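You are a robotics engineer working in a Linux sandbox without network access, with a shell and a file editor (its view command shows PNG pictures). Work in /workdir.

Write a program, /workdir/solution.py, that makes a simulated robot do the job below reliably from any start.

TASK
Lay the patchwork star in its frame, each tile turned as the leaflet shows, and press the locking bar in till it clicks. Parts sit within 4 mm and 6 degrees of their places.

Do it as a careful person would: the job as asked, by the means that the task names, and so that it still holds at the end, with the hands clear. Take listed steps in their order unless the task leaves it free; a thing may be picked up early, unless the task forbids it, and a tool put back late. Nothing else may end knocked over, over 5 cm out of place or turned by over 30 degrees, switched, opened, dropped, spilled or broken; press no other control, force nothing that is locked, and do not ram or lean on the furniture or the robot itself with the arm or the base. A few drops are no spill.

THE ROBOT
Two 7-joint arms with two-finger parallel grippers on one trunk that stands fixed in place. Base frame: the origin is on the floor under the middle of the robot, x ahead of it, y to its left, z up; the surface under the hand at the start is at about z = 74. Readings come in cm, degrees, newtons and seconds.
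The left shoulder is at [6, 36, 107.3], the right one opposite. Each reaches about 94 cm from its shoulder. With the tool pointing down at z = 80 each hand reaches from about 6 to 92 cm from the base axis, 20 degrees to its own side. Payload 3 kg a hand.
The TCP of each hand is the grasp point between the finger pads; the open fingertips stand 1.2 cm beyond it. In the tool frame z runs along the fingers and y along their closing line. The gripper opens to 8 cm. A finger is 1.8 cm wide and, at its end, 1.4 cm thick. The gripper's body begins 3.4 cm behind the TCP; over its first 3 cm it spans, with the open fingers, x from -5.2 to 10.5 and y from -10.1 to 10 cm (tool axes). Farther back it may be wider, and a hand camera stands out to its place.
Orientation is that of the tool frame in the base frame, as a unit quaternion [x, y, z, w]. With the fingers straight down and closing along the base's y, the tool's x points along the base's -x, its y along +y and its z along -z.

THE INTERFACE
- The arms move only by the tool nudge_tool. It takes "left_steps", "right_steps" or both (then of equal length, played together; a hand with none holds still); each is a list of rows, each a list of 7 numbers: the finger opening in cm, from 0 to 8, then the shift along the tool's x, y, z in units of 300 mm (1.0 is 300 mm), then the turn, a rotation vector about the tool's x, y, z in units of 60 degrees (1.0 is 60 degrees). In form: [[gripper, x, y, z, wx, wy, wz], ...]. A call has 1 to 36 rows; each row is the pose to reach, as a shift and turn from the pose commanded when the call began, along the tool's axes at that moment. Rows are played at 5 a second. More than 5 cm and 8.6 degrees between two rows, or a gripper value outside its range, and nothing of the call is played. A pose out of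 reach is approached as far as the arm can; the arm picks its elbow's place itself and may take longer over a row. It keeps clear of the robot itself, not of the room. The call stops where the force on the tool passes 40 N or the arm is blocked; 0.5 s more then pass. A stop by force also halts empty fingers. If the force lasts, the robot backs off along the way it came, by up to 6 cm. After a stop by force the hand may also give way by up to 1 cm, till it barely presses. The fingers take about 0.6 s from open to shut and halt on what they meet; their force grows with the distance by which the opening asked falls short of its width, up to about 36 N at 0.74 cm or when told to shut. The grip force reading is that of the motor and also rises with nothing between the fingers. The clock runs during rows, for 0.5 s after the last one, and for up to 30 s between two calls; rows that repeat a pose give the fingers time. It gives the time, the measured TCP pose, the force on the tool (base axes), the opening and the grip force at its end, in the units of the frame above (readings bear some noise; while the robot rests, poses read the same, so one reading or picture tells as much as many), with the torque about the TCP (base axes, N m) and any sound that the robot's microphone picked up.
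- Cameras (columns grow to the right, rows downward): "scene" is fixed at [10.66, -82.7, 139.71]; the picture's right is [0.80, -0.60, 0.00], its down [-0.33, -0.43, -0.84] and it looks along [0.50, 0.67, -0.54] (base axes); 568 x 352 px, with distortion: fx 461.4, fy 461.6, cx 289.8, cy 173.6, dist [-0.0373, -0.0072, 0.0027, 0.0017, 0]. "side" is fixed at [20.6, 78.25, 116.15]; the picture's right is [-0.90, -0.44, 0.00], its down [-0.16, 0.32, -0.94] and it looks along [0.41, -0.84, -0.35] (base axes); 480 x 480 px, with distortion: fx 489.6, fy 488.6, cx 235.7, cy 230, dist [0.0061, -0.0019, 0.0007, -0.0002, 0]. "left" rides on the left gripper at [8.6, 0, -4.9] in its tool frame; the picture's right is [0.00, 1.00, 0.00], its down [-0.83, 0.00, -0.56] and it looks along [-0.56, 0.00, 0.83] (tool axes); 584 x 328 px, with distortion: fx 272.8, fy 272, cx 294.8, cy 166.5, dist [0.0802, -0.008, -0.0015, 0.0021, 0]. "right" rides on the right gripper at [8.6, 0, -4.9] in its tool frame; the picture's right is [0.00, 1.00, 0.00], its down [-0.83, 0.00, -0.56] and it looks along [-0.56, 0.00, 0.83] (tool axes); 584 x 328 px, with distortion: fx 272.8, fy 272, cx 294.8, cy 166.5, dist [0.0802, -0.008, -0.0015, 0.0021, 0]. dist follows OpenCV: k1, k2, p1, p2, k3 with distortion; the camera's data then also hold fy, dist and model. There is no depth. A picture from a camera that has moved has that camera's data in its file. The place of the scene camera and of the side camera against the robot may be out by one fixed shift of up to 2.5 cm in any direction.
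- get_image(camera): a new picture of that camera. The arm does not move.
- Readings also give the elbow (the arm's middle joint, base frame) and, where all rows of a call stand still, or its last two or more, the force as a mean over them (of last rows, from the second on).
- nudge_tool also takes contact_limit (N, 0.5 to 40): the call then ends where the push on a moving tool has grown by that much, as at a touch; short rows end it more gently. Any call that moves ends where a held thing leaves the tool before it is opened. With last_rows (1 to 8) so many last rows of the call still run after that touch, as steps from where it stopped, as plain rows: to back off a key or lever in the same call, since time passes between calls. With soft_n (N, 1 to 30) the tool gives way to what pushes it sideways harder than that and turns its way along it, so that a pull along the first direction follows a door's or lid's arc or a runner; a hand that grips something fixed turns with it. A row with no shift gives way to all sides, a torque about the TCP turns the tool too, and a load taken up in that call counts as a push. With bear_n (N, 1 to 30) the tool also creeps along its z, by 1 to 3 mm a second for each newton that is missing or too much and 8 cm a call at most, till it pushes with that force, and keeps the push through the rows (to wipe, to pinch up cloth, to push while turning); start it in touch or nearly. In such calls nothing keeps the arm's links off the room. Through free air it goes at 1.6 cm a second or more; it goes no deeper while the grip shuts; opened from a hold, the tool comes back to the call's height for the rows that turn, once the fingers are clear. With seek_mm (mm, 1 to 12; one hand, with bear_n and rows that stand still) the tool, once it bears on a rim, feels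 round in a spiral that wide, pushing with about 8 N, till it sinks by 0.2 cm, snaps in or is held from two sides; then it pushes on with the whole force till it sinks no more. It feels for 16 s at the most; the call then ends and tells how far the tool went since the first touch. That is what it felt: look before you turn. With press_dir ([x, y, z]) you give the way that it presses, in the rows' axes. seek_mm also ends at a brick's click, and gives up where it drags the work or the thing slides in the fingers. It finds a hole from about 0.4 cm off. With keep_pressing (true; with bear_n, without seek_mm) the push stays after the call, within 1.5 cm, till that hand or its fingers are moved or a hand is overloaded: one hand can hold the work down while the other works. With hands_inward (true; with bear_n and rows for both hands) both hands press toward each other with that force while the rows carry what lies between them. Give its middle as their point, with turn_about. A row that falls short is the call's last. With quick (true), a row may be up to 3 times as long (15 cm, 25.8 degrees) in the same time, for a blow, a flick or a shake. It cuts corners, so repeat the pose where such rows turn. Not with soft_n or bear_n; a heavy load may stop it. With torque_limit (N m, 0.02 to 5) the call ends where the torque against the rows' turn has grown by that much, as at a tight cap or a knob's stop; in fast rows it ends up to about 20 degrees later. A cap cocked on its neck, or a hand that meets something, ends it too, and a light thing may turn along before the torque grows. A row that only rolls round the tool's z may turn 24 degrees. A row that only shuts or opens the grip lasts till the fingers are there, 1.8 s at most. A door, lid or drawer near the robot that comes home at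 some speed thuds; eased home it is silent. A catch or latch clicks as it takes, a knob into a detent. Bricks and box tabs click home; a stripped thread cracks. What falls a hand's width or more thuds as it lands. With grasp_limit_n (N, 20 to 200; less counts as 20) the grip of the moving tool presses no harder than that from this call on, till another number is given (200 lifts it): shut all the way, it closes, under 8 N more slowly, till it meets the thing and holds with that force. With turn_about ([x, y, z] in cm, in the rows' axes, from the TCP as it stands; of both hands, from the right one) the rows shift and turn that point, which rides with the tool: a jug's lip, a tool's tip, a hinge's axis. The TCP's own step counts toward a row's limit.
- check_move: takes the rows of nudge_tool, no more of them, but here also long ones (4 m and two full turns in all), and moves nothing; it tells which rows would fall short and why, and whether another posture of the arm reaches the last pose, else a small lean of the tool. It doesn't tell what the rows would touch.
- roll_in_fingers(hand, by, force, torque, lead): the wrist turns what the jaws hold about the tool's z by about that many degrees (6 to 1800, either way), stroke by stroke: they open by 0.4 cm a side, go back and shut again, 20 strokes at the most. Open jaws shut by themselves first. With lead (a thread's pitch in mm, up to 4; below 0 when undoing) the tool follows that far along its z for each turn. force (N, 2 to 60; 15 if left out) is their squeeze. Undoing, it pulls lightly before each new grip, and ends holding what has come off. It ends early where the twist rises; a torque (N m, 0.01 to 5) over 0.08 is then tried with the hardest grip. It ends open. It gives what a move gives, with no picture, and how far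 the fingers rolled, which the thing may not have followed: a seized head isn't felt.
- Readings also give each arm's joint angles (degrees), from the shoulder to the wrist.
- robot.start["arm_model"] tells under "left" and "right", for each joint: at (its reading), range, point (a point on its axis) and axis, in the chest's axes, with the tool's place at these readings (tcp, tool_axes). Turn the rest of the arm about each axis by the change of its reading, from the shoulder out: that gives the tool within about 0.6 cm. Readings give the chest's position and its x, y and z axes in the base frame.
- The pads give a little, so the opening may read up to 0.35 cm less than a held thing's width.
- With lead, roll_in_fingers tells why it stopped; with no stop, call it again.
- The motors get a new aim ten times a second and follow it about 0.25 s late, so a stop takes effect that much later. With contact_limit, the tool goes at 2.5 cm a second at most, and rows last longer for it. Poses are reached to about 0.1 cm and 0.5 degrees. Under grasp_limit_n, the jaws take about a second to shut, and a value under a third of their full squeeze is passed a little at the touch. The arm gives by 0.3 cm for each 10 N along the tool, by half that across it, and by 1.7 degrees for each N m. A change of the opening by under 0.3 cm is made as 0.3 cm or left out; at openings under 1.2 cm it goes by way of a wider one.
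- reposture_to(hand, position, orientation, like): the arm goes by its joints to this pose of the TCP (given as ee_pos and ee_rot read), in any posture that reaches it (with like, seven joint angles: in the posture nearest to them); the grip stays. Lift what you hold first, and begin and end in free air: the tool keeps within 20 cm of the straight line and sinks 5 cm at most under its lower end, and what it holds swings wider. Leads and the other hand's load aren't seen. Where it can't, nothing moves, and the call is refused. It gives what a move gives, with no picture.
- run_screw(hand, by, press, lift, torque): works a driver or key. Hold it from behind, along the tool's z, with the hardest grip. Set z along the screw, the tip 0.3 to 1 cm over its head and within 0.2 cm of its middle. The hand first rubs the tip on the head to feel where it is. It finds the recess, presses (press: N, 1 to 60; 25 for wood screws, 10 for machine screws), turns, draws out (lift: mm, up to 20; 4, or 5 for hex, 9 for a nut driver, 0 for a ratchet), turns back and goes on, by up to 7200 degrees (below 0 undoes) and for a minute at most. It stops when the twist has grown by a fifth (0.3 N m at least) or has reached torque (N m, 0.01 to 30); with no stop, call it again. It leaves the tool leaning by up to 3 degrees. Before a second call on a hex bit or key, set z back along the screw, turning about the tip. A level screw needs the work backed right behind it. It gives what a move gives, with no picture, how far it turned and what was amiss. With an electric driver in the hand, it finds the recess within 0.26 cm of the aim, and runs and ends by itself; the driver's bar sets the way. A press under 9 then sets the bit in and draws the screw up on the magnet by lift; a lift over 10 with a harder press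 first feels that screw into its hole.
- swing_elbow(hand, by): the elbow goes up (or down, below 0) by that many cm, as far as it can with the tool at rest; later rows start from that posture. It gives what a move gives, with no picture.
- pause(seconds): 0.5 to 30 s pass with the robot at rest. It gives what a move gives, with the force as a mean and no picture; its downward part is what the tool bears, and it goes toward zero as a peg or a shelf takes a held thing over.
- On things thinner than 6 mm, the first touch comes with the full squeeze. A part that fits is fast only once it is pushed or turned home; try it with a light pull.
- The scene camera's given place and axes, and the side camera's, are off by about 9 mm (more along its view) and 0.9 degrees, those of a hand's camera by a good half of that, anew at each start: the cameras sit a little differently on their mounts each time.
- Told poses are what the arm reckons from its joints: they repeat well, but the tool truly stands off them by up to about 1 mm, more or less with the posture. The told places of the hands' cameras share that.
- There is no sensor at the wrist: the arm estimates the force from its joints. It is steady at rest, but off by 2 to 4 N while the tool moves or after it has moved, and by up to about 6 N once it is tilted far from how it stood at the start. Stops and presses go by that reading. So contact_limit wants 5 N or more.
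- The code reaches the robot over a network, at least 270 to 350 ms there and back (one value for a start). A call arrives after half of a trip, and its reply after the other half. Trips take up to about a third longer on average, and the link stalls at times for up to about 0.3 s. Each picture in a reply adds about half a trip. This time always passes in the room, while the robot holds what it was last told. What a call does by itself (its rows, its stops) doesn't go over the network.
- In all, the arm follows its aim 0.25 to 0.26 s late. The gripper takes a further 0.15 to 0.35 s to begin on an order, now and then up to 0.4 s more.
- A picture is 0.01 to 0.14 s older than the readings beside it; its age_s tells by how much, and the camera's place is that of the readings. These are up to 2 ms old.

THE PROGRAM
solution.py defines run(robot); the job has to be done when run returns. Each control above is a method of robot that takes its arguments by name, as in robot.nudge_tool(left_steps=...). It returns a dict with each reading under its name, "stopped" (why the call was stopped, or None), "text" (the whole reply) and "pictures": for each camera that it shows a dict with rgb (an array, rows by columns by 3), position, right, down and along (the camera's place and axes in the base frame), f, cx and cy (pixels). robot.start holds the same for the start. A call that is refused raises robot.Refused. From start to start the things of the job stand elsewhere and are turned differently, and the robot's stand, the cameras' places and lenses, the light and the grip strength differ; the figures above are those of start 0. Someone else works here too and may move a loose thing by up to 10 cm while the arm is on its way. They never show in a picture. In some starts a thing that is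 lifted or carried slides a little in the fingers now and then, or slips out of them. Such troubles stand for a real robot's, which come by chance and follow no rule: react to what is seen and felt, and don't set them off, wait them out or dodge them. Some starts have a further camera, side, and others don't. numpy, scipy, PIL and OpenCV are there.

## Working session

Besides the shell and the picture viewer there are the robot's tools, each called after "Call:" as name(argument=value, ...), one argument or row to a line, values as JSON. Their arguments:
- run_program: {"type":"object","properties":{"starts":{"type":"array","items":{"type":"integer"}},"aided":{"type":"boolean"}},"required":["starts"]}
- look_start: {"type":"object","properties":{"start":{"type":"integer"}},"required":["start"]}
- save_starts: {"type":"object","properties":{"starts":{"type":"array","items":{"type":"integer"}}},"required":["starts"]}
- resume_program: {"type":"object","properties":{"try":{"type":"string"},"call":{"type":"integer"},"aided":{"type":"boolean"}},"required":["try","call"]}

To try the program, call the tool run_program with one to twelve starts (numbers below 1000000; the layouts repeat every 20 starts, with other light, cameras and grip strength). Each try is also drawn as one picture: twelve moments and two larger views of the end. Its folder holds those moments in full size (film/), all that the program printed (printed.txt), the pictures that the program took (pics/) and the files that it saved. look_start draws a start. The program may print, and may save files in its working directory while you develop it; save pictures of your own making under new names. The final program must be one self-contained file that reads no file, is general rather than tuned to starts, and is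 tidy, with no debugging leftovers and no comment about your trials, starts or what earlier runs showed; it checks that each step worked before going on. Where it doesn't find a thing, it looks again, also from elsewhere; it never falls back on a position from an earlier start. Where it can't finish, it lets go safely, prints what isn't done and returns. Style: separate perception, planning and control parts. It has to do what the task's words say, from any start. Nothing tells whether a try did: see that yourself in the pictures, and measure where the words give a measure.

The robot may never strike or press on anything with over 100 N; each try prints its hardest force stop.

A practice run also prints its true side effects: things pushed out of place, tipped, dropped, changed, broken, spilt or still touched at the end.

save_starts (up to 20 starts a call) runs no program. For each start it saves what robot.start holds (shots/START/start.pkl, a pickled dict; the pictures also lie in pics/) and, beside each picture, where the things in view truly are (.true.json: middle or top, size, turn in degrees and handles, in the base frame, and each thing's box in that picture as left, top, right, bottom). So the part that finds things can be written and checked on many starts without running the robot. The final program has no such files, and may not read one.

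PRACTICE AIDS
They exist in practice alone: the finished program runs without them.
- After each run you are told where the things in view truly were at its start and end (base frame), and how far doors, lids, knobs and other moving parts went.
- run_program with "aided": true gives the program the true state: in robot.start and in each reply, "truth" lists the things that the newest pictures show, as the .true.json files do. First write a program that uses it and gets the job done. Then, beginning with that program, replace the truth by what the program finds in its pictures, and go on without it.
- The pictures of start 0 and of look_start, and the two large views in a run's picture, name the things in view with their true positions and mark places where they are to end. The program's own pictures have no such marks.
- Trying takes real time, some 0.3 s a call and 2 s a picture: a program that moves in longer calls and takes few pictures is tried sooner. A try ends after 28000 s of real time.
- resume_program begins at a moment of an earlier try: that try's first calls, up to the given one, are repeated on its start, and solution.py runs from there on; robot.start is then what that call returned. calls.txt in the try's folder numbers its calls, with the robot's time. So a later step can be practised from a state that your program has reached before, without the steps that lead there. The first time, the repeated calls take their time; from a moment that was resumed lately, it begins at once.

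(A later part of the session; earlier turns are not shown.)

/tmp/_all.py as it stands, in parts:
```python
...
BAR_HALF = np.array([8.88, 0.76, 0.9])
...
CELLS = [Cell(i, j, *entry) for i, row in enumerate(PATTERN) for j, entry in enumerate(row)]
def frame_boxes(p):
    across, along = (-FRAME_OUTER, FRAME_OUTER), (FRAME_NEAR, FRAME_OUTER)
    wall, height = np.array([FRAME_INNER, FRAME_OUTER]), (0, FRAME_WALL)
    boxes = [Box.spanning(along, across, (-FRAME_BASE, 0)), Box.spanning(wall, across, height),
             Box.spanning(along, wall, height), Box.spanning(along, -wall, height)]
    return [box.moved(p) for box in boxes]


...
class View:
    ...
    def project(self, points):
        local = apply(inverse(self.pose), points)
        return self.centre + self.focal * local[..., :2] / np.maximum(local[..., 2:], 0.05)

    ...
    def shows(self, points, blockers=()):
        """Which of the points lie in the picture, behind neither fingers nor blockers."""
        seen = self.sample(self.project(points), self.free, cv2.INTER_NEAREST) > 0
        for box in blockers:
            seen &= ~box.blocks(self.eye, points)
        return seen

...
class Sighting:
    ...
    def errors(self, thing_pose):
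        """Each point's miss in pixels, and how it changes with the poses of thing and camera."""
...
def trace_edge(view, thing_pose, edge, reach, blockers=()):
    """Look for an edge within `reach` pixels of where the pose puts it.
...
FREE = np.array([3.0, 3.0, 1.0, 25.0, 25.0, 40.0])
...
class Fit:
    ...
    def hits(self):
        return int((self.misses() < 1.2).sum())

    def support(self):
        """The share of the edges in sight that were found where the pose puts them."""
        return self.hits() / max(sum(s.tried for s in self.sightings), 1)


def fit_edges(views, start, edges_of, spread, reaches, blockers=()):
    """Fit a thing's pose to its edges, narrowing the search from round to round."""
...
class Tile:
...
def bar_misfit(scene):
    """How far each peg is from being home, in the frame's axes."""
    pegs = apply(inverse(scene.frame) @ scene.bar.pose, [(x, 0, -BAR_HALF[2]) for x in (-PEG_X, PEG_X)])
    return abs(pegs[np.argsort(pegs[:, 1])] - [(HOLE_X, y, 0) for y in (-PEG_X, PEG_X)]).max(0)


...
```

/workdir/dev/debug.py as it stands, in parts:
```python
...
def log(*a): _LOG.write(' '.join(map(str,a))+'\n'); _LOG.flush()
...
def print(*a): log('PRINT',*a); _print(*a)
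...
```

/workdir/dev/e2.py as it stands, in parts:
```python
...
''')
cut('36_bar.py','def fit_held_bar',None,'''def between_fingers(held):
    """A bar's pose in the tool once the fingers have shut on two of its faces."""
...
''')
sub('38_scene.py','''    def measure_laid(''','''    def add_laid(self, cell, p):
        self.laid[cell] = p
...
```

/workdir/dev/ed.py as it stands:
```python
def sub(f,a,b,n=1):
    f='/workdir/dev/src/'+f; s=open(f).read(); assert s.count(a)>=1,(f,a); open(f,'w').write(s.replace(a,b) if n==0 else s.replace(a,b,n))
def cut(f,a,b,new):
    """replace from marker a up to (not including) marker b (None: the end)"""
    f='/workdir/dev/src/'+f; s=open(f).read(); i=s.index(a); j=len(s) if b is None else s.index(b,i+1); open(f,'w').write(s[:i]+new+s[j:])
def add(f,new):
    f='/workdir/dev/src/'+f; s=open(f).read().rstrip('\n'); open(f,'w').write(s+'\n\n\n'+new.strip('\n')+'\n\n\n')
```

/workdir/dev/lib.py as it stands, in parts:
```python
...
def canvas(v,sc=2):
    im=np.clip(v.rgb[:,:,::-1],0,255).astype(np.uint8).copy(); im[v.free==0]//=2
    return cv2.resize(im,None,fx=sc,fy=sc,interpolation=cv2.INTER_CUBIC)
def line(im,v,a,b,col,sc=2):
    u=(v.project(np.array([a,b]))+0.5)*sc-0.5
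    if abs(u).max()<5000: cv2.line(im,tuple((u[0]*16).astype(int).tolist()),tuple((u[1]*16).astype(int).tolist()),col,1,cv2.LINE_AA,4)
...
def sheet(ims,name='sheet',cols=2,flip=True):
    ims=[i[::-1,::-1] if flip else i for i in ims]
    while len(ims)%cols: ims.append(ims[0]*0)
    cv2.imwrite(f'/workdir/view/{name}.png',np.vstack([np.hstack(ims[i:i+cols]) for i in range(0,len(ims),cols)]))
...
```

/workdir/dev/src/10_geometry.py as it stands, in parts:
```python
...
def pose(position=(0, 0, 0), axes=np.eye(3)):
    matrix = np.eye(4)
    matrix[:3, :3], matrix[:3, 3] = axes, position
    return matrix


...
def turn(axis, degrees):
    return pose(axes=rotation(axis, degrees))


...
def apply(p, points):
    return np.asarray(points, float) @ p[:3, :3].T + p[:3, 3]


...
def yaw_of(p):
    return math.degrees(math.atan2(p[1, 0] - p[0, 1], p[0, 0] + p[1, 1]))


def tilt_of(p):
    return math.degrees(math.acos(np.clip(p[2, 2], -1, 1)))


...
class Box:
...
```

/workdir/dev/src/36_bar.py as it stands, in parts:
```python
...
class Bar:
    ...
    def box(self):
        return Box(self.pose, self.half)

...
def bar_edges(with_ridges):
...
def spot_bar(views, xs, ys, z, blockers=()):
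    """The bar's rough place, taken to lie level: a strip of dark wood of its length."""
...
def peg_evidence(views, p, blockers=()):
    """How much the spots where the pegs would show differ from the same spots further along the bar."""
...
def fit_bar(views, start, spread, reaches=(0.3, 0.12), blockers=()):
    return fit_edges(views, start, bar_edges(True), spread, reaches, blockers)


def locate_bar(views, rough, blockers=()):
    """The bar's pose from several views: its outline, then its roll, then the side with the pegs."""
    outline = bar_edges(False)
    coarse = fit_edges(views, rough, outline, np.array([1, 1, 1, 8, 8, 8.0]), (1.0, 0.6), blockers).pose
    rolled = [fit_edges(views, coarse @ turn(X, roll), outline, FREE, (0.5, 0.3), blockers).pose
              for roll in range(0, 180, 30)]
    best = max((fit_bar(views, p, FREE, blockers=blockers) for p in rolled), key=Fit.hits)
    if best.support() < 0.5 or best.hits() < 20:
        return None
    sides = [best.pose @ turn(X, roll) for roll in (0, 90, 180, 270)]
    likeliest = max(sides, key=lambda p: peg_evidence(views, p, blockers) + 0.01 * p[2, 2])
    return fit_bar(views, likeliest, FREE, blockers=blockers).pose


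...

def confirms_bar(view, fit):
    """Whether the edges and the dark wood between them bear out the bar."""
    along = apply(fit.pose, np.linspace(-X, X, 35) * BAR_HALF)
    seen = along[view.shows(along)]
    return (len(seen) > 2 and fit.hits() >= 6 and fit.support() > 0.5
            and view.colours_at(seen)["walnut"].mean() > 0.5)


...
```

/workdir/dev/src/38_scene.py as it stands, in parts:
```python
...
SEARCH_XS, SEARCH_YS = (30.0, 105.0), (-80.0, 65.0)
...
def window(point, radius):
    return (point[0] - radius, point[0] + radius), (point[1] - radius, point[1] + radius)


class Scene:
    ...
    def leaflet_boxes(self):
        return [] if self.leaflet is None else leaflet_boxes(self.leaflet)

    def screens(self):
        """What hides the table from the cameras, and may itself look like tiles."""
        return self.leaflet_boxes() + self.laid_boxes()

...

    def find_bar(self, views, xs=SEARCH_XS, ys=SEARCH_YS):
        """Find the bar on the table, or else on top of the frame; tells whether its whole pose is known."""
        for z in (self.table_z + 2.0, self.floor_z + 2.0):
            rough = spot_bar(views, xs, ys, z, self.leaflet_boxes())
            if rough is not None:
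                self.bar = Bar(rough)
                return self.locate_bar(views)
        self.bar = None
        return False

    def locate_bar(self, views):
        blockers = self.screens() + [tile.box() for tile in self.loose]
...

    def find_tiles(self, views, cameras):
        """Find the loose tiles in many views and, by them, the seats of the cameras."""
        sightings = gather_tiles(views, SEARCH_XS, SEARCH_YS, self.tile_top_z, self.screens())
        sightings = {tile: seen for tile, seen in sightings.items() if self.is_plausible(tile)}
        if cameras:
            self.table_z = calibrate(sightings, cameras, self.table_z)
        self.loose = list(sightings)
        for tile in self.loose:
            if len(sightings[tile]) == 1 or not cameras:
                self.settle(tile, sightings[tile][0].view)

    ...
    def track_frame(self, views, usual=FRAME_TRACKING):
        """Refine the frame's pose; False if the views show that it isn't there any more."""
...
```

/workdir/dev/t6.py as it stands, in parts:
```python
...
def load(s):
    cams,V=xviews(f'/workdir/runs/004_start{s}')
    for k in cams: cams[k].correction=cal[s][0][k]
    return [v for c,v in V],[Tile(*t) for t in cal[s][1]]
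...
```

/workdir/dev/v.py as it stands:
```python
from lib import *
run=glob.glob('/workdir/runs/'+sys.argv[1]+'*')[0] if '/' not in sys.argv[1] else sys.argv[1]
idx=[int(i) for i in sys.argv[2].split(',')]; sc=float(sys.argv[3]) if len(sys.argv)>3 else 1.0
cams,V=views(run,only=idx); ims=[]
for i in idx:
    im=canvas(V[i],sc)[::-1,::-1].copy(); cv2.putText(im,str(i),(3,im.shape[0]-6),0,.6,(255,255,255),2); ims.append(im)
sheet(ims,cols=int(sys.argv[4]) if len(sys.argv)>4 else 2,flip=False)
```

View /workdir/runs/012_start12/film.png

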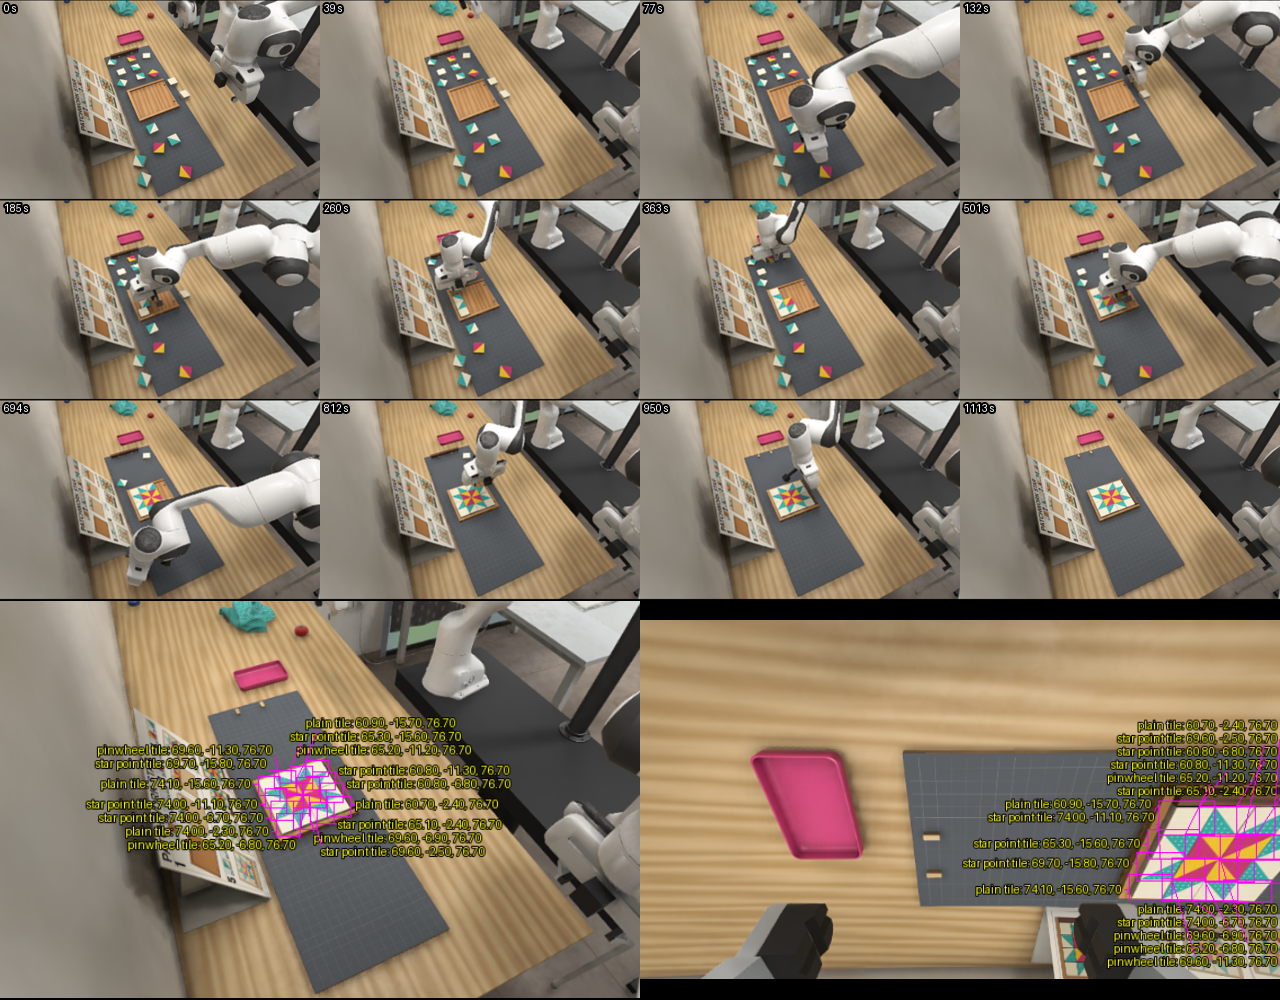

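```bash
cd /workdir; cp solution.py dev/good012.py; sed -n '/^lock/,$p' runs/012_start12/log.txt | grep -v "y[-0-9]* t[0-9]*) e.*gap 8.0\|gap 7.9" | sed 's/q7 [-0-9/]* //' | cut -c1-190
```

```text
lock STATE #518
  #522 pic 94 right
  #525 pic 95 right
  #528 pic 96 right
find_bar -> True [ 69.41 -49.03  76.8 ] z-axis [ 0. -0.  1.] x-axis [ 1.  0. -0.]
track_frame -> True (67.27 -8.85 75.77 y-0.0 t0.0)
find -> misfit [17.93 46.16  0.13]
  #530 875s r (70.91 -49.04 83.00 y-180 t0) e [ 0.04 -0.05 -0.01] 0.1 F [ 0.   0.3 -0.5] gap 2.86/2.8  
approach -> right bar (69.41 -49.03 76.80 y0.1 t0.2) cost 0.0 open 2.8 grip [1.5 0.  1.7]
  #531 pic 97 right
  #532 877s r (70.80 -49.14 83.11 y180 t1) e [ 0.13 -0.06  0.04] 0.2 F [-0.9 -1.  -0.4] gap 2.86/2.8  
  #533 880s r (70.87 -49.10 78.61 y180 t1) e [-0.06  0.07 -0.06] 0.2 F [-1.2 -0.8  0.6] gap 2.86/2.8  
  #534 882s r (70.87 -49.10 78.61 y180 t1) e [-0.06  0.07 -0.05] 0.2 F [-1.2 -0.9  0.5] gap 1.43/0.6  
  #535 883s r (70.87 -49.10 81.50 y180 t1) e [-0.09  0.04 -0.05] 0.2 F [ 0.6  0.2 -0.4] gap 1.43/0.6  
fit STATE #535 [-1.5  0.   1.7] z-axis [-0. -0. -1.] x-axis [ 1. -0. -0.]
  #537 890s r (55.20 -10.34 80.37 y90 t0) e [-0.15  0.01 -0.04] 0.3 F [ 0.4 -1.8 -0.3] gap 1.43/0.6  
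  #538 pic 98 right
measure_held_bar -> [-1.54  0.    1.7 ] z-axis [-0. -0. -1.] x-axis [ 1. -0. -0.]
track_frame -> True (67.37 -8.98 75.77 y-0.0 t0.0)
insert (57.61 -10.52 78.37 y90 t0)
  #539 893s r (57.61 -10.52 79.47 y90 t0) e [ 0.1  -0.01  0.06] 0.1 F [ 0.  -0.5 -0.2] gap 1.43/0.6  
  #540 902s r (57.61 -10.52 79.47 y90 t0) e [-0.1  -0.08 -0.62] 0.8 F [ 0.  -2.4  1.1] gap 1.43/0.6 stopped in row 4 (right hand): it sank and bears again, or is held from two sides; the com
insert -> True
  #541 904s r (57.51 -10.60 78.85 y90 t0) e [0.04 0.14 0.  ] 0.8 F [-0.8 -0.1  0.9] gap 3.43/3.4  
  #542 905s r (57.51 -10.60 82.35 y90 t0) e [-0.02  0.14 -0.01] 0.8 F [-1.   0.   0.8] gap 3.43/3.4  
  #545 pic 99 right
  #548 pic 100 right
  #551 pic 101 right
find_bar -> True [57.64 -9.16 76.97] z-axis [0.19 0.01 0.98] x-axis [ 0.01 -1.    0.01]
track_frame -> True (67.39 -9.11 75.77 y0.5 t0.0)
find -> misfit [0.19 0.03 0.35]
press STATE #551
  #553 926s r (56.73 -9.20 80.77 y90 t0) e [-0.01  0.02  0.04] 0.1 F [-0.4 -0.4 -0.8] gap 0.00/0.0  
  #554 927s r (56.73 -9.20 79.27 y90 t0) e [ 0.01 -0.04  0.04] 0.0 F [-0.9  0.1 -0.1] gap 0.00/0.0  
  #555 930s r (56.73 -9.20 78.02 y90 t0) e [0.03 0.02 0.83] 0.4 F [-6.6 -5.3 18.8] gap 0.00/0.0  snap
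  #556 932s r (56.73 -9.20 81.77 y90 t0) e [ 0.01 -0.01  0.02] 0.0 F [ 0.2 -0.9 -0.4] gap 0.00/0.0  
  #559 pic 102 right
  #562 pic 103 right
  #565 pic 104 right
find_bar -> False [57.44 -7.96 75.97] z-axis [0. 0. 1.] x-axis [ 0. -1.  0.]
PRINT the locking bar: it was not where it had been seen
  #569 pic 105 right
  #572 pic 106 right
  #575 pic 107 right
  #578 pic 108 right
  #583 pic 109 left
  #586 pic 110 left
  #589 pic 111 left
  #592 pic 112 left
track_frame -> True (67.38 -9.09 75.77 y0.4 t0.0)
find_bar -> True [57.68 -9.21 76.74] z-axis [-0.01 -0.    1.  ] x-axis [ 0.01 -1.   -0.  ]
search -> tz 73.97 frame (67.38 -9.09 75.77 y0.4 t0.0) leaflet (84.00 -8.41 73.97 y-0.9 t0.0) bar (57.68 -9.21 76.74 y-89.7 t0.7)

  #597 pic 113 right
  #600 pic 114 right
  #603 pic 115 right
find_bar -> False [57.48 -8.01 75.97] z-axis [0. 0. 1.] x-axis [ 0. -1.  0.]
PRINT the locking bar: it was not where it had been seen
  #607 pic 116 right
  #610 pic 117 right
  #613 pic 118 right
  #616 pic 119 right
  #621 pic 120 left
  #624 pic 121 left
  #627 pic 122 left
  #630 pic 123 left
track_frame -> True (67.33 -9.09 75.77 y0.5 t0.0)
find_bar -> True [57.6  -9.24 76.85] z-axis [-0.07  0.01  1.  ] x-axis [ 0.01 -1.    0.01]
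search -> tz 73.97 frame (67.33 -9.09 75.77 y0.5 t0.0) leaflet (84.00 -8.41 73.97 y-0.9 t0.0) bar (57.60 -9.24 76.85 y-89.2 t4.2)

  #635 pic 124 right
  #638 pic 125 right
  #641 pic 126 right
find_bar -> True [57.6  -9.18 76.63] z-axis [-0. -0.  1.] x-axis [ 0.01 -1.   -0.  ]
track_frame -> True (67.39 -9.10 75.77 y0.5 t0.0)
find -> misfit [0.03 0.01 0.05]
press STATE #641
  #645 pic 127 right
  #648 pic 128 right
  #651 pic 129 right
find_bar -> True [57.62 -9.17 76.66] z-axis [-0.01  0.    1.  ] x-axis [ 0.01 -1.    0.  ]
track_frame -> True (67.40 -9.09 75.77 y0.5 t0.0)
find -> misfit [0.01 0.01 0.03]
PRINT bar True
```

```bash
cd /workdir; for s in 16 9 3; do echo == $s; sed -n '/^lock/,$p' runs/012_start$s/log.txt | grep  "^[a-z]\|stopped\|snap\|thud" | grep -v "^track\|^press" | sed 's/q7 [-0-9/]* //' | cut -c1-190; done; grep -h "stopped" runs/012_*/log.txt | sed 's/q7 [-0-9/]* //' | cut -c1-170 | head -40
```

```text
== 16
lock STATE #496
find_bar -> True [ 86.64 -36.34  75.77] z-axis [-0.99 -0.11 -0.05] x-axis [ 0.11 -0.99  0.  ]
find -> misfit [25.64 37.49  0.04]
approach -> right bar (86.64 -36.34 75.77 y-83.7 t92.8) cost 10.4 open 3.1 grip [-7.75  0.76 -0.  ]
fit_presented_bar -> 31 1.00 [-0.07 -0.04  0.24] [-0.22  0.77 -1.29]
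fit STATE #530 [-3.   0.   1.7] z-axis [-0.  0. -1.] x-axis [ 1. -0. -0.]
measure_held_bar -> [-2.97  0.    1.7 ] z-axis [-0.  0. -1.] x-axis [ 1. -0. -0.]
insert (62.63 4.06 78.39 y-90 t0)
insert -> False
measure_held_bar -> [-3.07  0.    1.7 ] z-axis [-0.  0. -1.] x-axis [ 1. -0. -0.]
insert (62.56 4.32 78.39 y-90 t0)
  #541 939s l (62.56 4.32 79.49 y-90 t0) e [-0.33 -0.06 -0.68] 1.0 F [ 1.2 -1.1  0.6] gap 1.47/0.6 stopped in row 4 (left hand): it sank and bears again, or is held from two sides; the comma
insert -> True
find_bar -> True [62.24  1.19 76.86] z-axis [ 0.06 -0.02  1.  ] x-axis [ 0.01 -1.   -0.02]
find -> misfit [0.25 0.09 0.31]
  #556 969s l (61.46 1.30 78.04 y-90 t0) e [-0.09 -0.04  0.79] 0.4 F [-8.7  4.9 15.4] gap 0.00/0.0  snap
find_bar -> True [62.38  1.29 76.71] z-axis [-0.05 -0.    1.  ] x-axis [-0. -1. -0.]
find -> misfit [0.08 0.01 0.04]
== 9
lock STATE #491
find_bar -> True [ 69.47 -48.98  76.74] z-axis [0.   0.01 1.  ] x-axis [ 1.  0. -0.]
find -> misfit [17.61 46.01  0.08]
approach -> right bar (69.47 -48.98 76.74 y0.1 t0.4) cost 0.0 open 2.8 grip [1.5 0.  1.7]
fit STATE #508 [-1.5  0.   1.7] z-axis [-0.  0. -1.] x-axis [ 1. -0.  0.]
measure_held_bar -> [-1.66  0.    1.7 ] z-axis [-0.  0. -1.] x-axis [ 1. -0.  0.]
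insert (57.70 -10.66 78.36 y90 t0)
  #513 888s r (57.70 -10.66 79.46 y90 t0) e [-0.2  -0.01 -0.62] 0.8 F [ 0.3 -1.3  0.1] gap 1.45/0.6 stopped in row 4 (right hand): it sank and bears again, or is held from two sides; the com
insert -> True
find_bar -> True [57.46 -7.91 76.55] z-axis [0.06 0.07 1.  ] x-axis [ 0.01 -1.    0.07]
find -> misfit [0.19 1.12 0.54]
find_bar -> True [57.69 -9.14 76.87] z-axis [-0.06 -0.02  1.  ] x-axis [ 0.02 -1.   -0.01]
find -> misfit [0.11 0.09 0.3 ]
  #538 938s r (56.80 -9.04 78.01 y90 t0) e [0.   0.04 0.83] 0.5 F [-6.3 -0.9 20. ] gap 0.00/0.0  snap
find_bar -> True [57.71 -9.04 76.64] z-axis [-0.03 -0.    1.  ] x-axis [ 0.01 -1.   -0.  ]
find -> misfit [0.05 0.   0.03]
== 3
lock STATE #471
find_bar -> True [ 69.21 -38.86  76.68] z-axis [0. 0. 1.] x-axis [ 1.  0. -0.]
find -> misfit [17.6  46.    0.08]
approach -> right bar (69.21 -38.86 76.68 y0.0 t0.3) cost 0.0 open 2.8 grip [1.5 0.  1.7]
fit STATE #489 [-1.5  0.   1.7] z-axis [-0. -0. -1.] x-axis [ 1. -0. -0.]
measure_held_bar -> [-1.55  0.    1.7 ] z-axis [-0. -0. -1.] x-axis [ 1. -0. -0.]
insert (57.35 -0.40 78.30 y90 t0)
  #494 842s r (57.35 -0.40 79.40 y90 t0) e [ 0.   -0.24 -0.72] 0.9 F [ 0.6 -0.8  0.1] gap 1.43/0.6 stopped in row 4 (right hand): it sank and bears again, or is held from two sides; the comm
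insert -> True
find_bar -> True [57.56  1.   76.77] z-axis [-0.06  0.03  1.  ] x-axis [-0.01 -1.    0.03]
find -> misfit [0.19 0.1  0.33]
  #512 878s l (56.65 0.87 77.95 y-89 t0) e [-0.03 -0.04  0.86] 0.3 F [-6.6  5.3 19.3] gap 0.00/0.0  snap
find_bar -> True [57.6   0.94 76.61] z-axis [-0.04  0.01  1.  ] x-axis [ 0.   -1.    0.01]
find -> misfit [0.12 0.05 0.07]
  #540 902s r (57.61 -10.52 79.47 y90 t0) e [-0.1  -0.08 -0.62] 0.8 F [ 0.  -2.4  1.1] gap 1.43/0.6 stopped in row 4 (right hand): it sank and bears again, or is held fro
  #541 939s l (62.56 4.32 79.49 y-90 t0) e [-0.33 -0.06 -0.68] 1.0 F [ 1.2 -1.1  0.6] gap 1.47/0.6 stopped in row 4 (left hand): it sank and bears again, or is held from 
  #494 842s r (57.35 -0.40 79.40 y90 t0) e [ 0.   -0.24 -0.72] 0.9 F [ 0.6 -0.8  0.1] gap 1.43/0.6 stopped in row 4 (right hand): it sank and bears again, or is held from
  #513 888s r (57.70 -10.66 79.46 y90 t0) e [-0.2  -0.01 -0.62] 0.8 F [ 0.3 -1.3  0.1] gap 1.45/0.6 stopped in row 4 (right hand): it sank and bears again, or is held fro
```

```bash
cd /workdir; sed -n '/^fit STATE/,/^find/p' runs/012_start16/log.txt | sed 's/q7 [-0-9/]* //' | cut -c1-170;  grep -h "^track_frame" runs/012_start16/log.txt | awk '{print $4,$5,$7}' | tr '\n' ' '; python3 dev/v.py runs/012_start16 $(grep "pic" runs/012_start16/log.txt | tail -9 | head -6 | awk '{print $3}' | tr '\n' ',' | sed 's/,$//') 1 2
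```

```text
fit STATE #530 [-3.   0.   1.7] z-axis [-0.  0. -1.] x-axis [ 1. -0. -0.]
  #532 904s l (60.11 4.13 80.39 y-90 t0) e [-0.03 -0.05 -0.04] 0.2 F [ 2.3 -1.8 -0.7] gap 1.47/0.6  
  #533 pic 93 left
measure_held_bar -> [-2.97  0.    1.7 ] z-axis [-0.  0. -1.] x-axis [ 1. -0. -0.]
track_frame -> True (72.40 1.11 75.79 y0.2 t0.0)
insert (62.63 4.06 78.39 y-90 t0)
  #534 907s l (62.63 4.06 79.49 y-90 t0) e [-0.05 -0.05 -0.09] 0.3 F [ 3.3 -0.1  2.7] gap 1.47/0.6  
  #535 925s l (62.63 4.06 79.49 y-90 t0) e [-0.08  0.25 -0.66] 0.6 F [ 1.3 -1.2  3.8] gap 1.47/0.6  
  #536 927s l (62.55 4.31 80.83 y-90 t0) e [-0.11  0.01 -0.23] 0.7 F [ 1.2 -1.8  0. ] gap 1.47/0.6  
insert -> False
  #538 928s l (60.33 4.05 80.39 y-90 t0) e [ 0.03 -0.01  0.02] 0.3 F [ 2.5 -1.7 -0.4] gap 1.47/0.6  
  #539 pic 94 left
measure_held_bar -> [-3.07  0.    1.7 ] z-axis [-0.  0. -1.] x-axis [ 1. -0. -0.]
track_frame -> True (72.33 1.28 75.79 y0.2 t0.0)
insert (62.56 4.32 78.39 y-90 t0)
  #540 931s l (62.56 4.32 79.49 y-90 t0) e [ 0.03 -0.07 -0.01] 0.4 F [ 1.2 -2.6  1.4] gap 1.47/0.6  
  #541 939s l (62.56 4.32 79.49 y-90 t0) e [-0.33 -0.06 -0.68] 1.0 F [ 1.2 -1.1  0.6] gap 1.47/0.6 stopped in row 4 (left hand): it sank and bears again, or is held from 
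insert -> True
  #542 940s l (62.23 4.26 78.81 y-90 t0) e [-0.01  0.    0.  ] 1.0 F [ 0.9 -1.3  0.8] gap 3.36/3.4  
  #543 942s l (62.23 4.26 82.31 y-90 t0) e [-0.06 -0.01 -0.02] 1.0 F [-1.1 -1.2  0.4] gap 3.36/3.4  
  #545 946s l (63.43 1.20 86.59 y-180 t8) e [-0.07 -0.01 -0.08] 0.2 F [ 1.3 -1.   0.2] gap 8.01/8.0  
  #546 pic 95 left
  #548 951s l (62.25 -2.82 89.64 y-90 t25) e [-0.07 -0.05 -0.01] 0.3 F [ 3.   0.1 -0.2] gap 8.01/8.0  
  #549 pic 96 left
  #551 955s l (61.05 1.19 86.59 y0 t8) e [-0.07  0.04 -0.07] 0.3 F [ 1.1 -2.2 -0.2] gap 8.01/8.0  
  #552 pic 97 left
find_bar -> True [62.24  1.19 76.86] z-axis [ 0.06 -0.02  1.  ] x-axis [ 0.01 -1.   -0.02]
(72.29 1.09 y-0.1 (72.29 1.09 y-0.1 (72.34 1.08 y0.1 (72.40 1.06 y0.3 (72.36 1.09 y0.1 (72.14 1.11 y0.3 (72.16 1.13 y-0.0 (72.05 1.14 y0.1 (72.20 1.13 y0.1 (72.16 1.13 y0.1 (72.16 1.13 y0.1 (72.34 1.11 y0.1 (72.35 1.07 y0.3 (72.39 1.11 y0.2 (72.53 1.13 y0.0 (72.20 1.22 y-0.2 (72.14 1.16 y0.1 (72.20 1.14 y-0.1 (72.20 1.14 y-0.1 (72.36 1.09 y0.0 (72.14 1.22 y0.3 (72.18 1.23 y0.2 (72.18 1.23 y0.2 (72.38 1.10 y0.0 (72.18 1.15 y0.1 (72.20 1.17 y0.1 (72.18 1.15 y-0.1 (72.17 1.19 y0.2 (72.17 1.18 y-0.1 (72.18 1.22 y0.2 (72.18 1.22 y0.2 (72.36 1.09 y0.1 (72.17 1.17 y0.1 (72.18 1.17 y0.2 (72.18 1.17 y0.2 (72.40 1.11 y0.2 (72.33 1.28 y0.2 (72.12 1.26 y-0.2 (72.11 1.26 y-0.1 
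```

View /workdir/view/sheet.png

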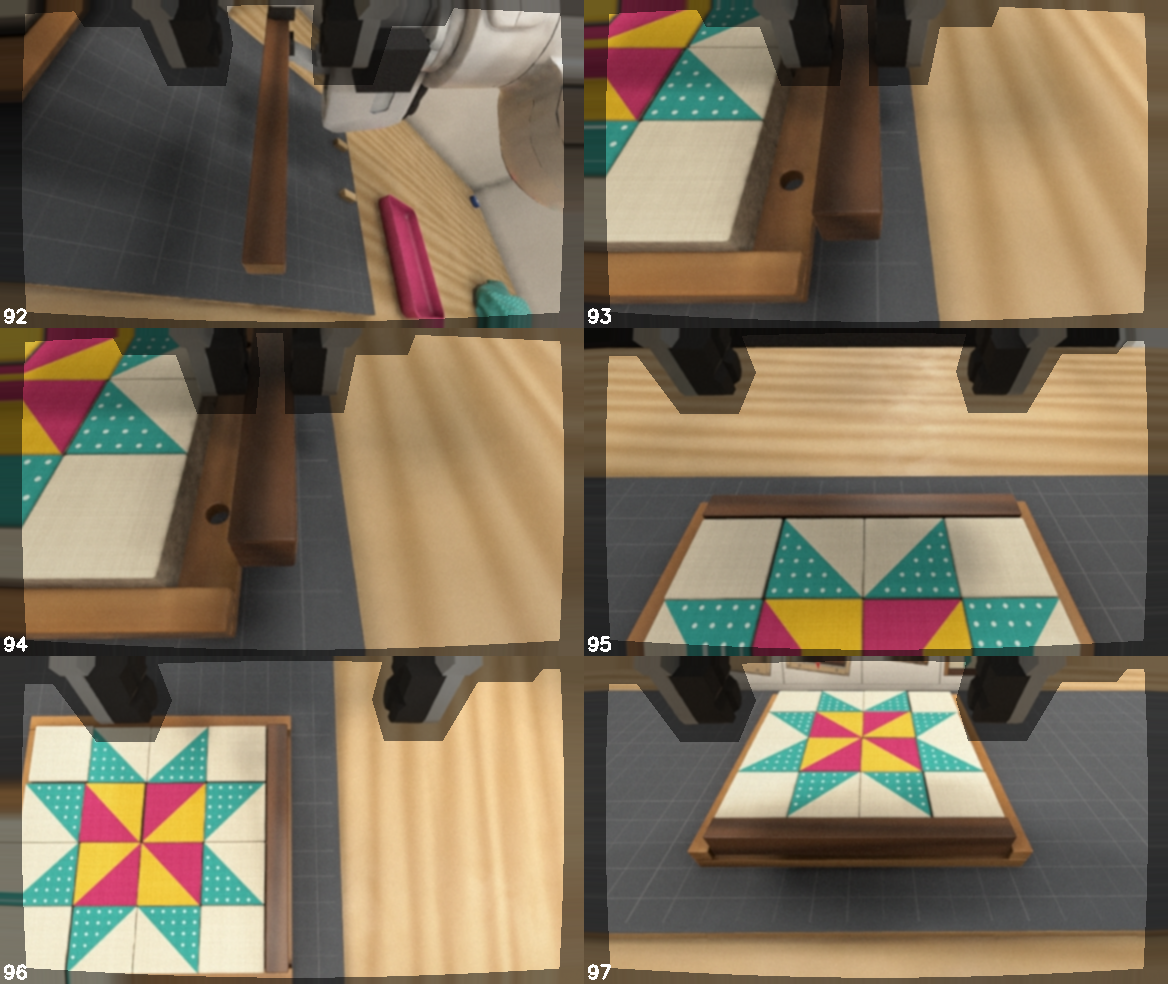

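```bash
cd /workdir/dev; cat >> lib.py <<'E'
def states(run):
    out=[]
    with open(run+'/states.pk','rb') as f:
        while True:
            try: out.append(pickle.load(f))
            except EOFError: return out
def scene_of(S):
    sc=Scene(); B=lambda b:b and Box(*b)
    sc.table_z,sc.frame,sc.leaflet,sc.mat,sc.tray=S['tz'],S['frame'],S['leaflet'],B(S['mat']),B(S['tray'])
    sc.bar=None if S['bar'] is None else Bar(S['bar']); sc.rests=[B(r) for r in S['rests']]
    sc.loose=[Tile(*t) for t in S['loose']]; sc.laid={CELLS[i]:p for i,p in S['laid']}
    return sc
def ps(p): return 'None' if p is None else '(%.2f %.2f %.2f y%.1f t%.1f)'%(*p[:3,3],yaw_of(p),tilt_of(p))
def bar_looks(run):
    """triples of picture numbers before each find_bar"""
    L=open(run+'/log.txt').read().split('\n'); L=L[[i for i,l in enumerate(L) if l.startswith('lock')][0]:]; pics=[]; out=[]
    for l in L:
        if ' pic ' in l: pics.append(int(l.split()[2]))
        elif l.startswith('find_bar'):
            if 2<=len(pics)<=3: out.append((pics,l))
            pics=[]
        elif not l.startswith('  #'): pics=[]
    return out
E
cat > e3.py <<'E'
from ed import *
cut('38_scene.py','    def find_bar(','    def find_tiles','''    def find_bar(self, views, xs=SEARCH_XS, ys=SEARCH_YS):
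        """Find the bar on the table, in the frame or on the tiles; tells whether its whole pose is known."""
        blockers = self.screens() + [tile.box() for tile in self.loose]
        heights = [self.table_z + 2.0] + ([self.floor_z + 1.4, self.floor_z + 2.6] if self.laid else [])
        spots = [p for p in (spot_bar(views, xs, ys, z, self.leaflet_boxes()) for z in heights) if p is not None]
        starts = spots + ([self.bar.pose] if self.bar else [])
        fit = locate_bar(views, starts, blockers)
        self.bar = Bar(fit.pose) if fit else Bar(spots[0]) if spots else None
        return fit is not None

''')
cut('36_bar.py','def locate_bar','def confirms_bar','''def fit_rough_bar(views, rough, blockers):
    """The bar's fit from a rough place: first its outline, then its roll."""
    along = apply(rough, np.linspace(-X, X, 17) * BAR_HALF)
    views = [view for view in views if view.shows(along + 0.8 * Z, blockers).mean() > 0.5]
    outline = bar_edges(False)
    coarse = fit_edges(views, rough, outline, np.array([1, 1, 1, 8, 8, 8.0]), (1.0, 0.6), blockers).pose
    rolled = [fit_edges(views, coarse @ turn(X, roll), outline, FREE, (0.5, 0.3), blockers).pose
              for roll in range(0, 180, 30)]
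    return max((fit_bar(views, p, FREE, blockers=blockers) for p in [rough] + rolled), key=Fit.hits)


def locate_bar(views, starts, blockers=()):
    """The bar's best fit from some rough places, turned with its pegs where they show; None if it is poor."""
    best = max((fit_rough_bar(views, rough, blockers) for rough in starts), key=Fit.hits, default=None)
    if best is None or best.support() < 0.5 or best.hits() < 20:
        return None
    views = [sighting.view for sighting in best.sightings]
    sides = [best.pose @ turn(X, roll) for roll in (0, 90, 180, 270)]
    likeliest = max(sides, key=lambda p: peg_evidence(views, p, blockers) + 0.01 * p[2, 2])
    return fit_bar(views, likeliest, FREE, blockers=blockers)


''')
E
python3 e3.py; cat > t21.py <<'E'
from lib import *
for run in sorted(glob.glob('/workdir/runs/'+sys.argv[1])):
    BL=bar_looks(run); cams,V=views(run,only=sum((p for p,_ in BL),[])); ST=states(run)
    for pics,l in BL:
        sc=scene_of([s for n,w,s in ST if w in('lock','press')][-1]); m=np.array(l.split('[')[1].split(']')[0].split(),float); sc.bar=None
        vs=[V[i] for i in pics]; t=time.time(); r=sc.find_bar(vs,*window(m,24)); t=time.time()-t
        bl=sc.screens(); f=fit_bar(vs,sc.bar.pose,FREE,blockers=bl); sc.track_frame(vs)
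        print(run[-11:],pics[0],l[12:40],r,sc.bar.pose[:3,3],sc.bar.pose[:3,2],f.hits(),'%.2f'%f.support(),bar_misfit(sc),np.array([peg_evidence(vs,sc.bar.pose@turn(X,a),bl) for a in (0,90,180,270)]),'%.1fs'%t)
E
python3 t21.py '012_*'
```

```text
012_start12 94 True [ 69.41 -49.03  76.8 ]  True [ 69.41 -49.03  76.8 ] [ 0. -0.  1.] 100 0.96 [17.79 46.14  0.13] [ 0.15 -0.    0.01 -0.01] 10.3s
012_start12 99 True [57.64 -9.16 76.97] z-a True [57.71 -9.2  76.83] [-0.02 -0.    1.  ] 58 0.66 [0.09 0.01 0.16] [ 0.15  0.15 -0.    0.03] 9.1s
012_start12 102 False [57.44 -7.96 75.97] z- True [57.66 -9.18 76.7 ] [-0.04 -0.    1.  ] 53 0.60 [0.07 0.01 0.04] [0.15 0.15 0.01 0.02] 14.0s
012_start12 113 False [57.48 -8.01 75.97] z- True [57.67 -9.17 76.71] [-0.04  0.    1.  ] 54 0.61 [0.06 0.02 0.05] [ 0.15  0.15 -0.    0.01] 14.3s
012_start12 124 True [57.6  -9.18 76.63] z-a True [57.63 -9.18 76.63] [-0.02 -0.    1.  ] 53 0.60 [0.02 0.   0.05] [ 0.15  0.15 -0.   -0.  ] 15.5s
012_start12 127 True [57.62 -9.17 76.66] z-a True [57.66 -9.17 76.67] [-0.04  0.    1.  ] 53 0.60 [0.06 0.01 0.01] [ 0.15  0.15 -0.   -0.  ] 13.4s
012_start16 88 True [ 86.64 -36.34  75.77]  True [ 86.64 -36.34  75.77] [-0.99 -0.11 -0.05] 105 0.82 [25.97 37.49  0.04] [ 0.36  0.01 -0.06  0.15] 10.6s
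012_start16 95 True [62.24  1.19 76.86] z-a True [62.43  1.29 76.81] [-0.03 -0.    1.  ] 54 0.61 [0.12 0.01 0.14] [0.15 0.15 0.01 0.01] 15.4s
012_start16 98 True [62.38  1.29 76.71] z-a True [62.38  1.29 76.73] [-0.05 -0.    1.  ] 48 0.55 [0.08 0.01 0.04] [0.15 0.15 0.   0.01] 13.3s
/012_start3 85 True [ 69.21 -38.86  76.68]  True [ 69.21 -38.86  76.68] [0. 0. 1.] 100 0.96 [17.42 45.97  0.08] [0.15 0.01 0.01 0.01] 14.9s
/012_start3 90 True [57.56  1.   76.77] z-a True [57.54  0.88 76.76] [-0.04 -0.    1.  ] 59 0.66 [0.02 0.   0.16] [0.15 0.15 0.01 0.01] 14.2s
/012_start3 93 True [57.6   0.94 76.61] z-a True [57.57  0.93 76.62] [-0.04  0.01  1.  ] 58 0.65 [0.07 0.03 0.05] [0.15 0.15 0.   0.03] 13.9s
/012_start9 88 True [ 69.47 -48.98  76.74]  True [ 69.47 -48.98  76.74] [0.   0.01 1.  ] 101 0.97 [17.54 46.    0.08] [0.15 0.01 0.02 0.01] 17.0s
/012_start9 93 True [57.46 -7.91 76.55] z-a True [57.73 -9.06 76.76] [-0.02 -0.    1.  ] 56 0.63 [0.08 0.03 0.12] [ 0.15  0.15 -0.01  0.01] 15.6s
/012_start9 96 True [57.69 -9.14 76.87] z-a True [57.75 -9.06 76.77] [-0.03 -0.    1.  ] 55 0.65 [0.09 0.02 0.11] [ 0.15  0.15 -0.01  0.01] 14.3s
/012_start9 99 True [57.71 -9.04 76.64] z-a True [57.71 -9.03 76.64] [-0.03 -0.    1.  ] 52 0.59 [0.04 0.   0.03] [ 0.15  0.15 -0.    0.01] 15.3s
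```

```bash
cd /workdir/dev; cat > t22.py <<'E'
from lib import *
run='/workdir/runs/012_start16'; pics=[98,99,100]; cams,V=views(run,only=pics); sc=scene_of(states(run)[-1][2]); vs=[V[i] for i in pics]
bl=sc.screens()+frame_boxes(sc.frame)[1:]
f=fit_bar(vs,sc.bar.pose,FREE,blockers=bl); f=fit_bar(vs,f.pose,FREE,blockers=bl); print(f.hits(),f.support()); ims=[]
for s in f.sightings:
    v=s.view; im=canvas(v,2); e=abs(s.errors(f.pose)[0]); print(s.tried,len(e),(e<1.2).sum())
    for ed in bar_edges(True)(v,f.pose):
        n,_=trace_edge(v,f.pose,ed,2,bl)
        if n: line(im,v,apply(f.pose,ed.start),apply(f.pose,ed.end),(0,255,255))
    for p,k in zip(s.points,e): cv2.circle(im,tuple(((v.project(apply(f.pose,p))+.5)*2).astype(int).tolist()),3,(0,255,0) if k<1.2 else (0,0,255),-1)
    ims.append(im[:, 200:1000])
sheet(ims,cols=2,flip=False)
E
python3 t22.py
```

```text
48 0.5454545454545454
24 16 16
24 23 8
40 33 24
```

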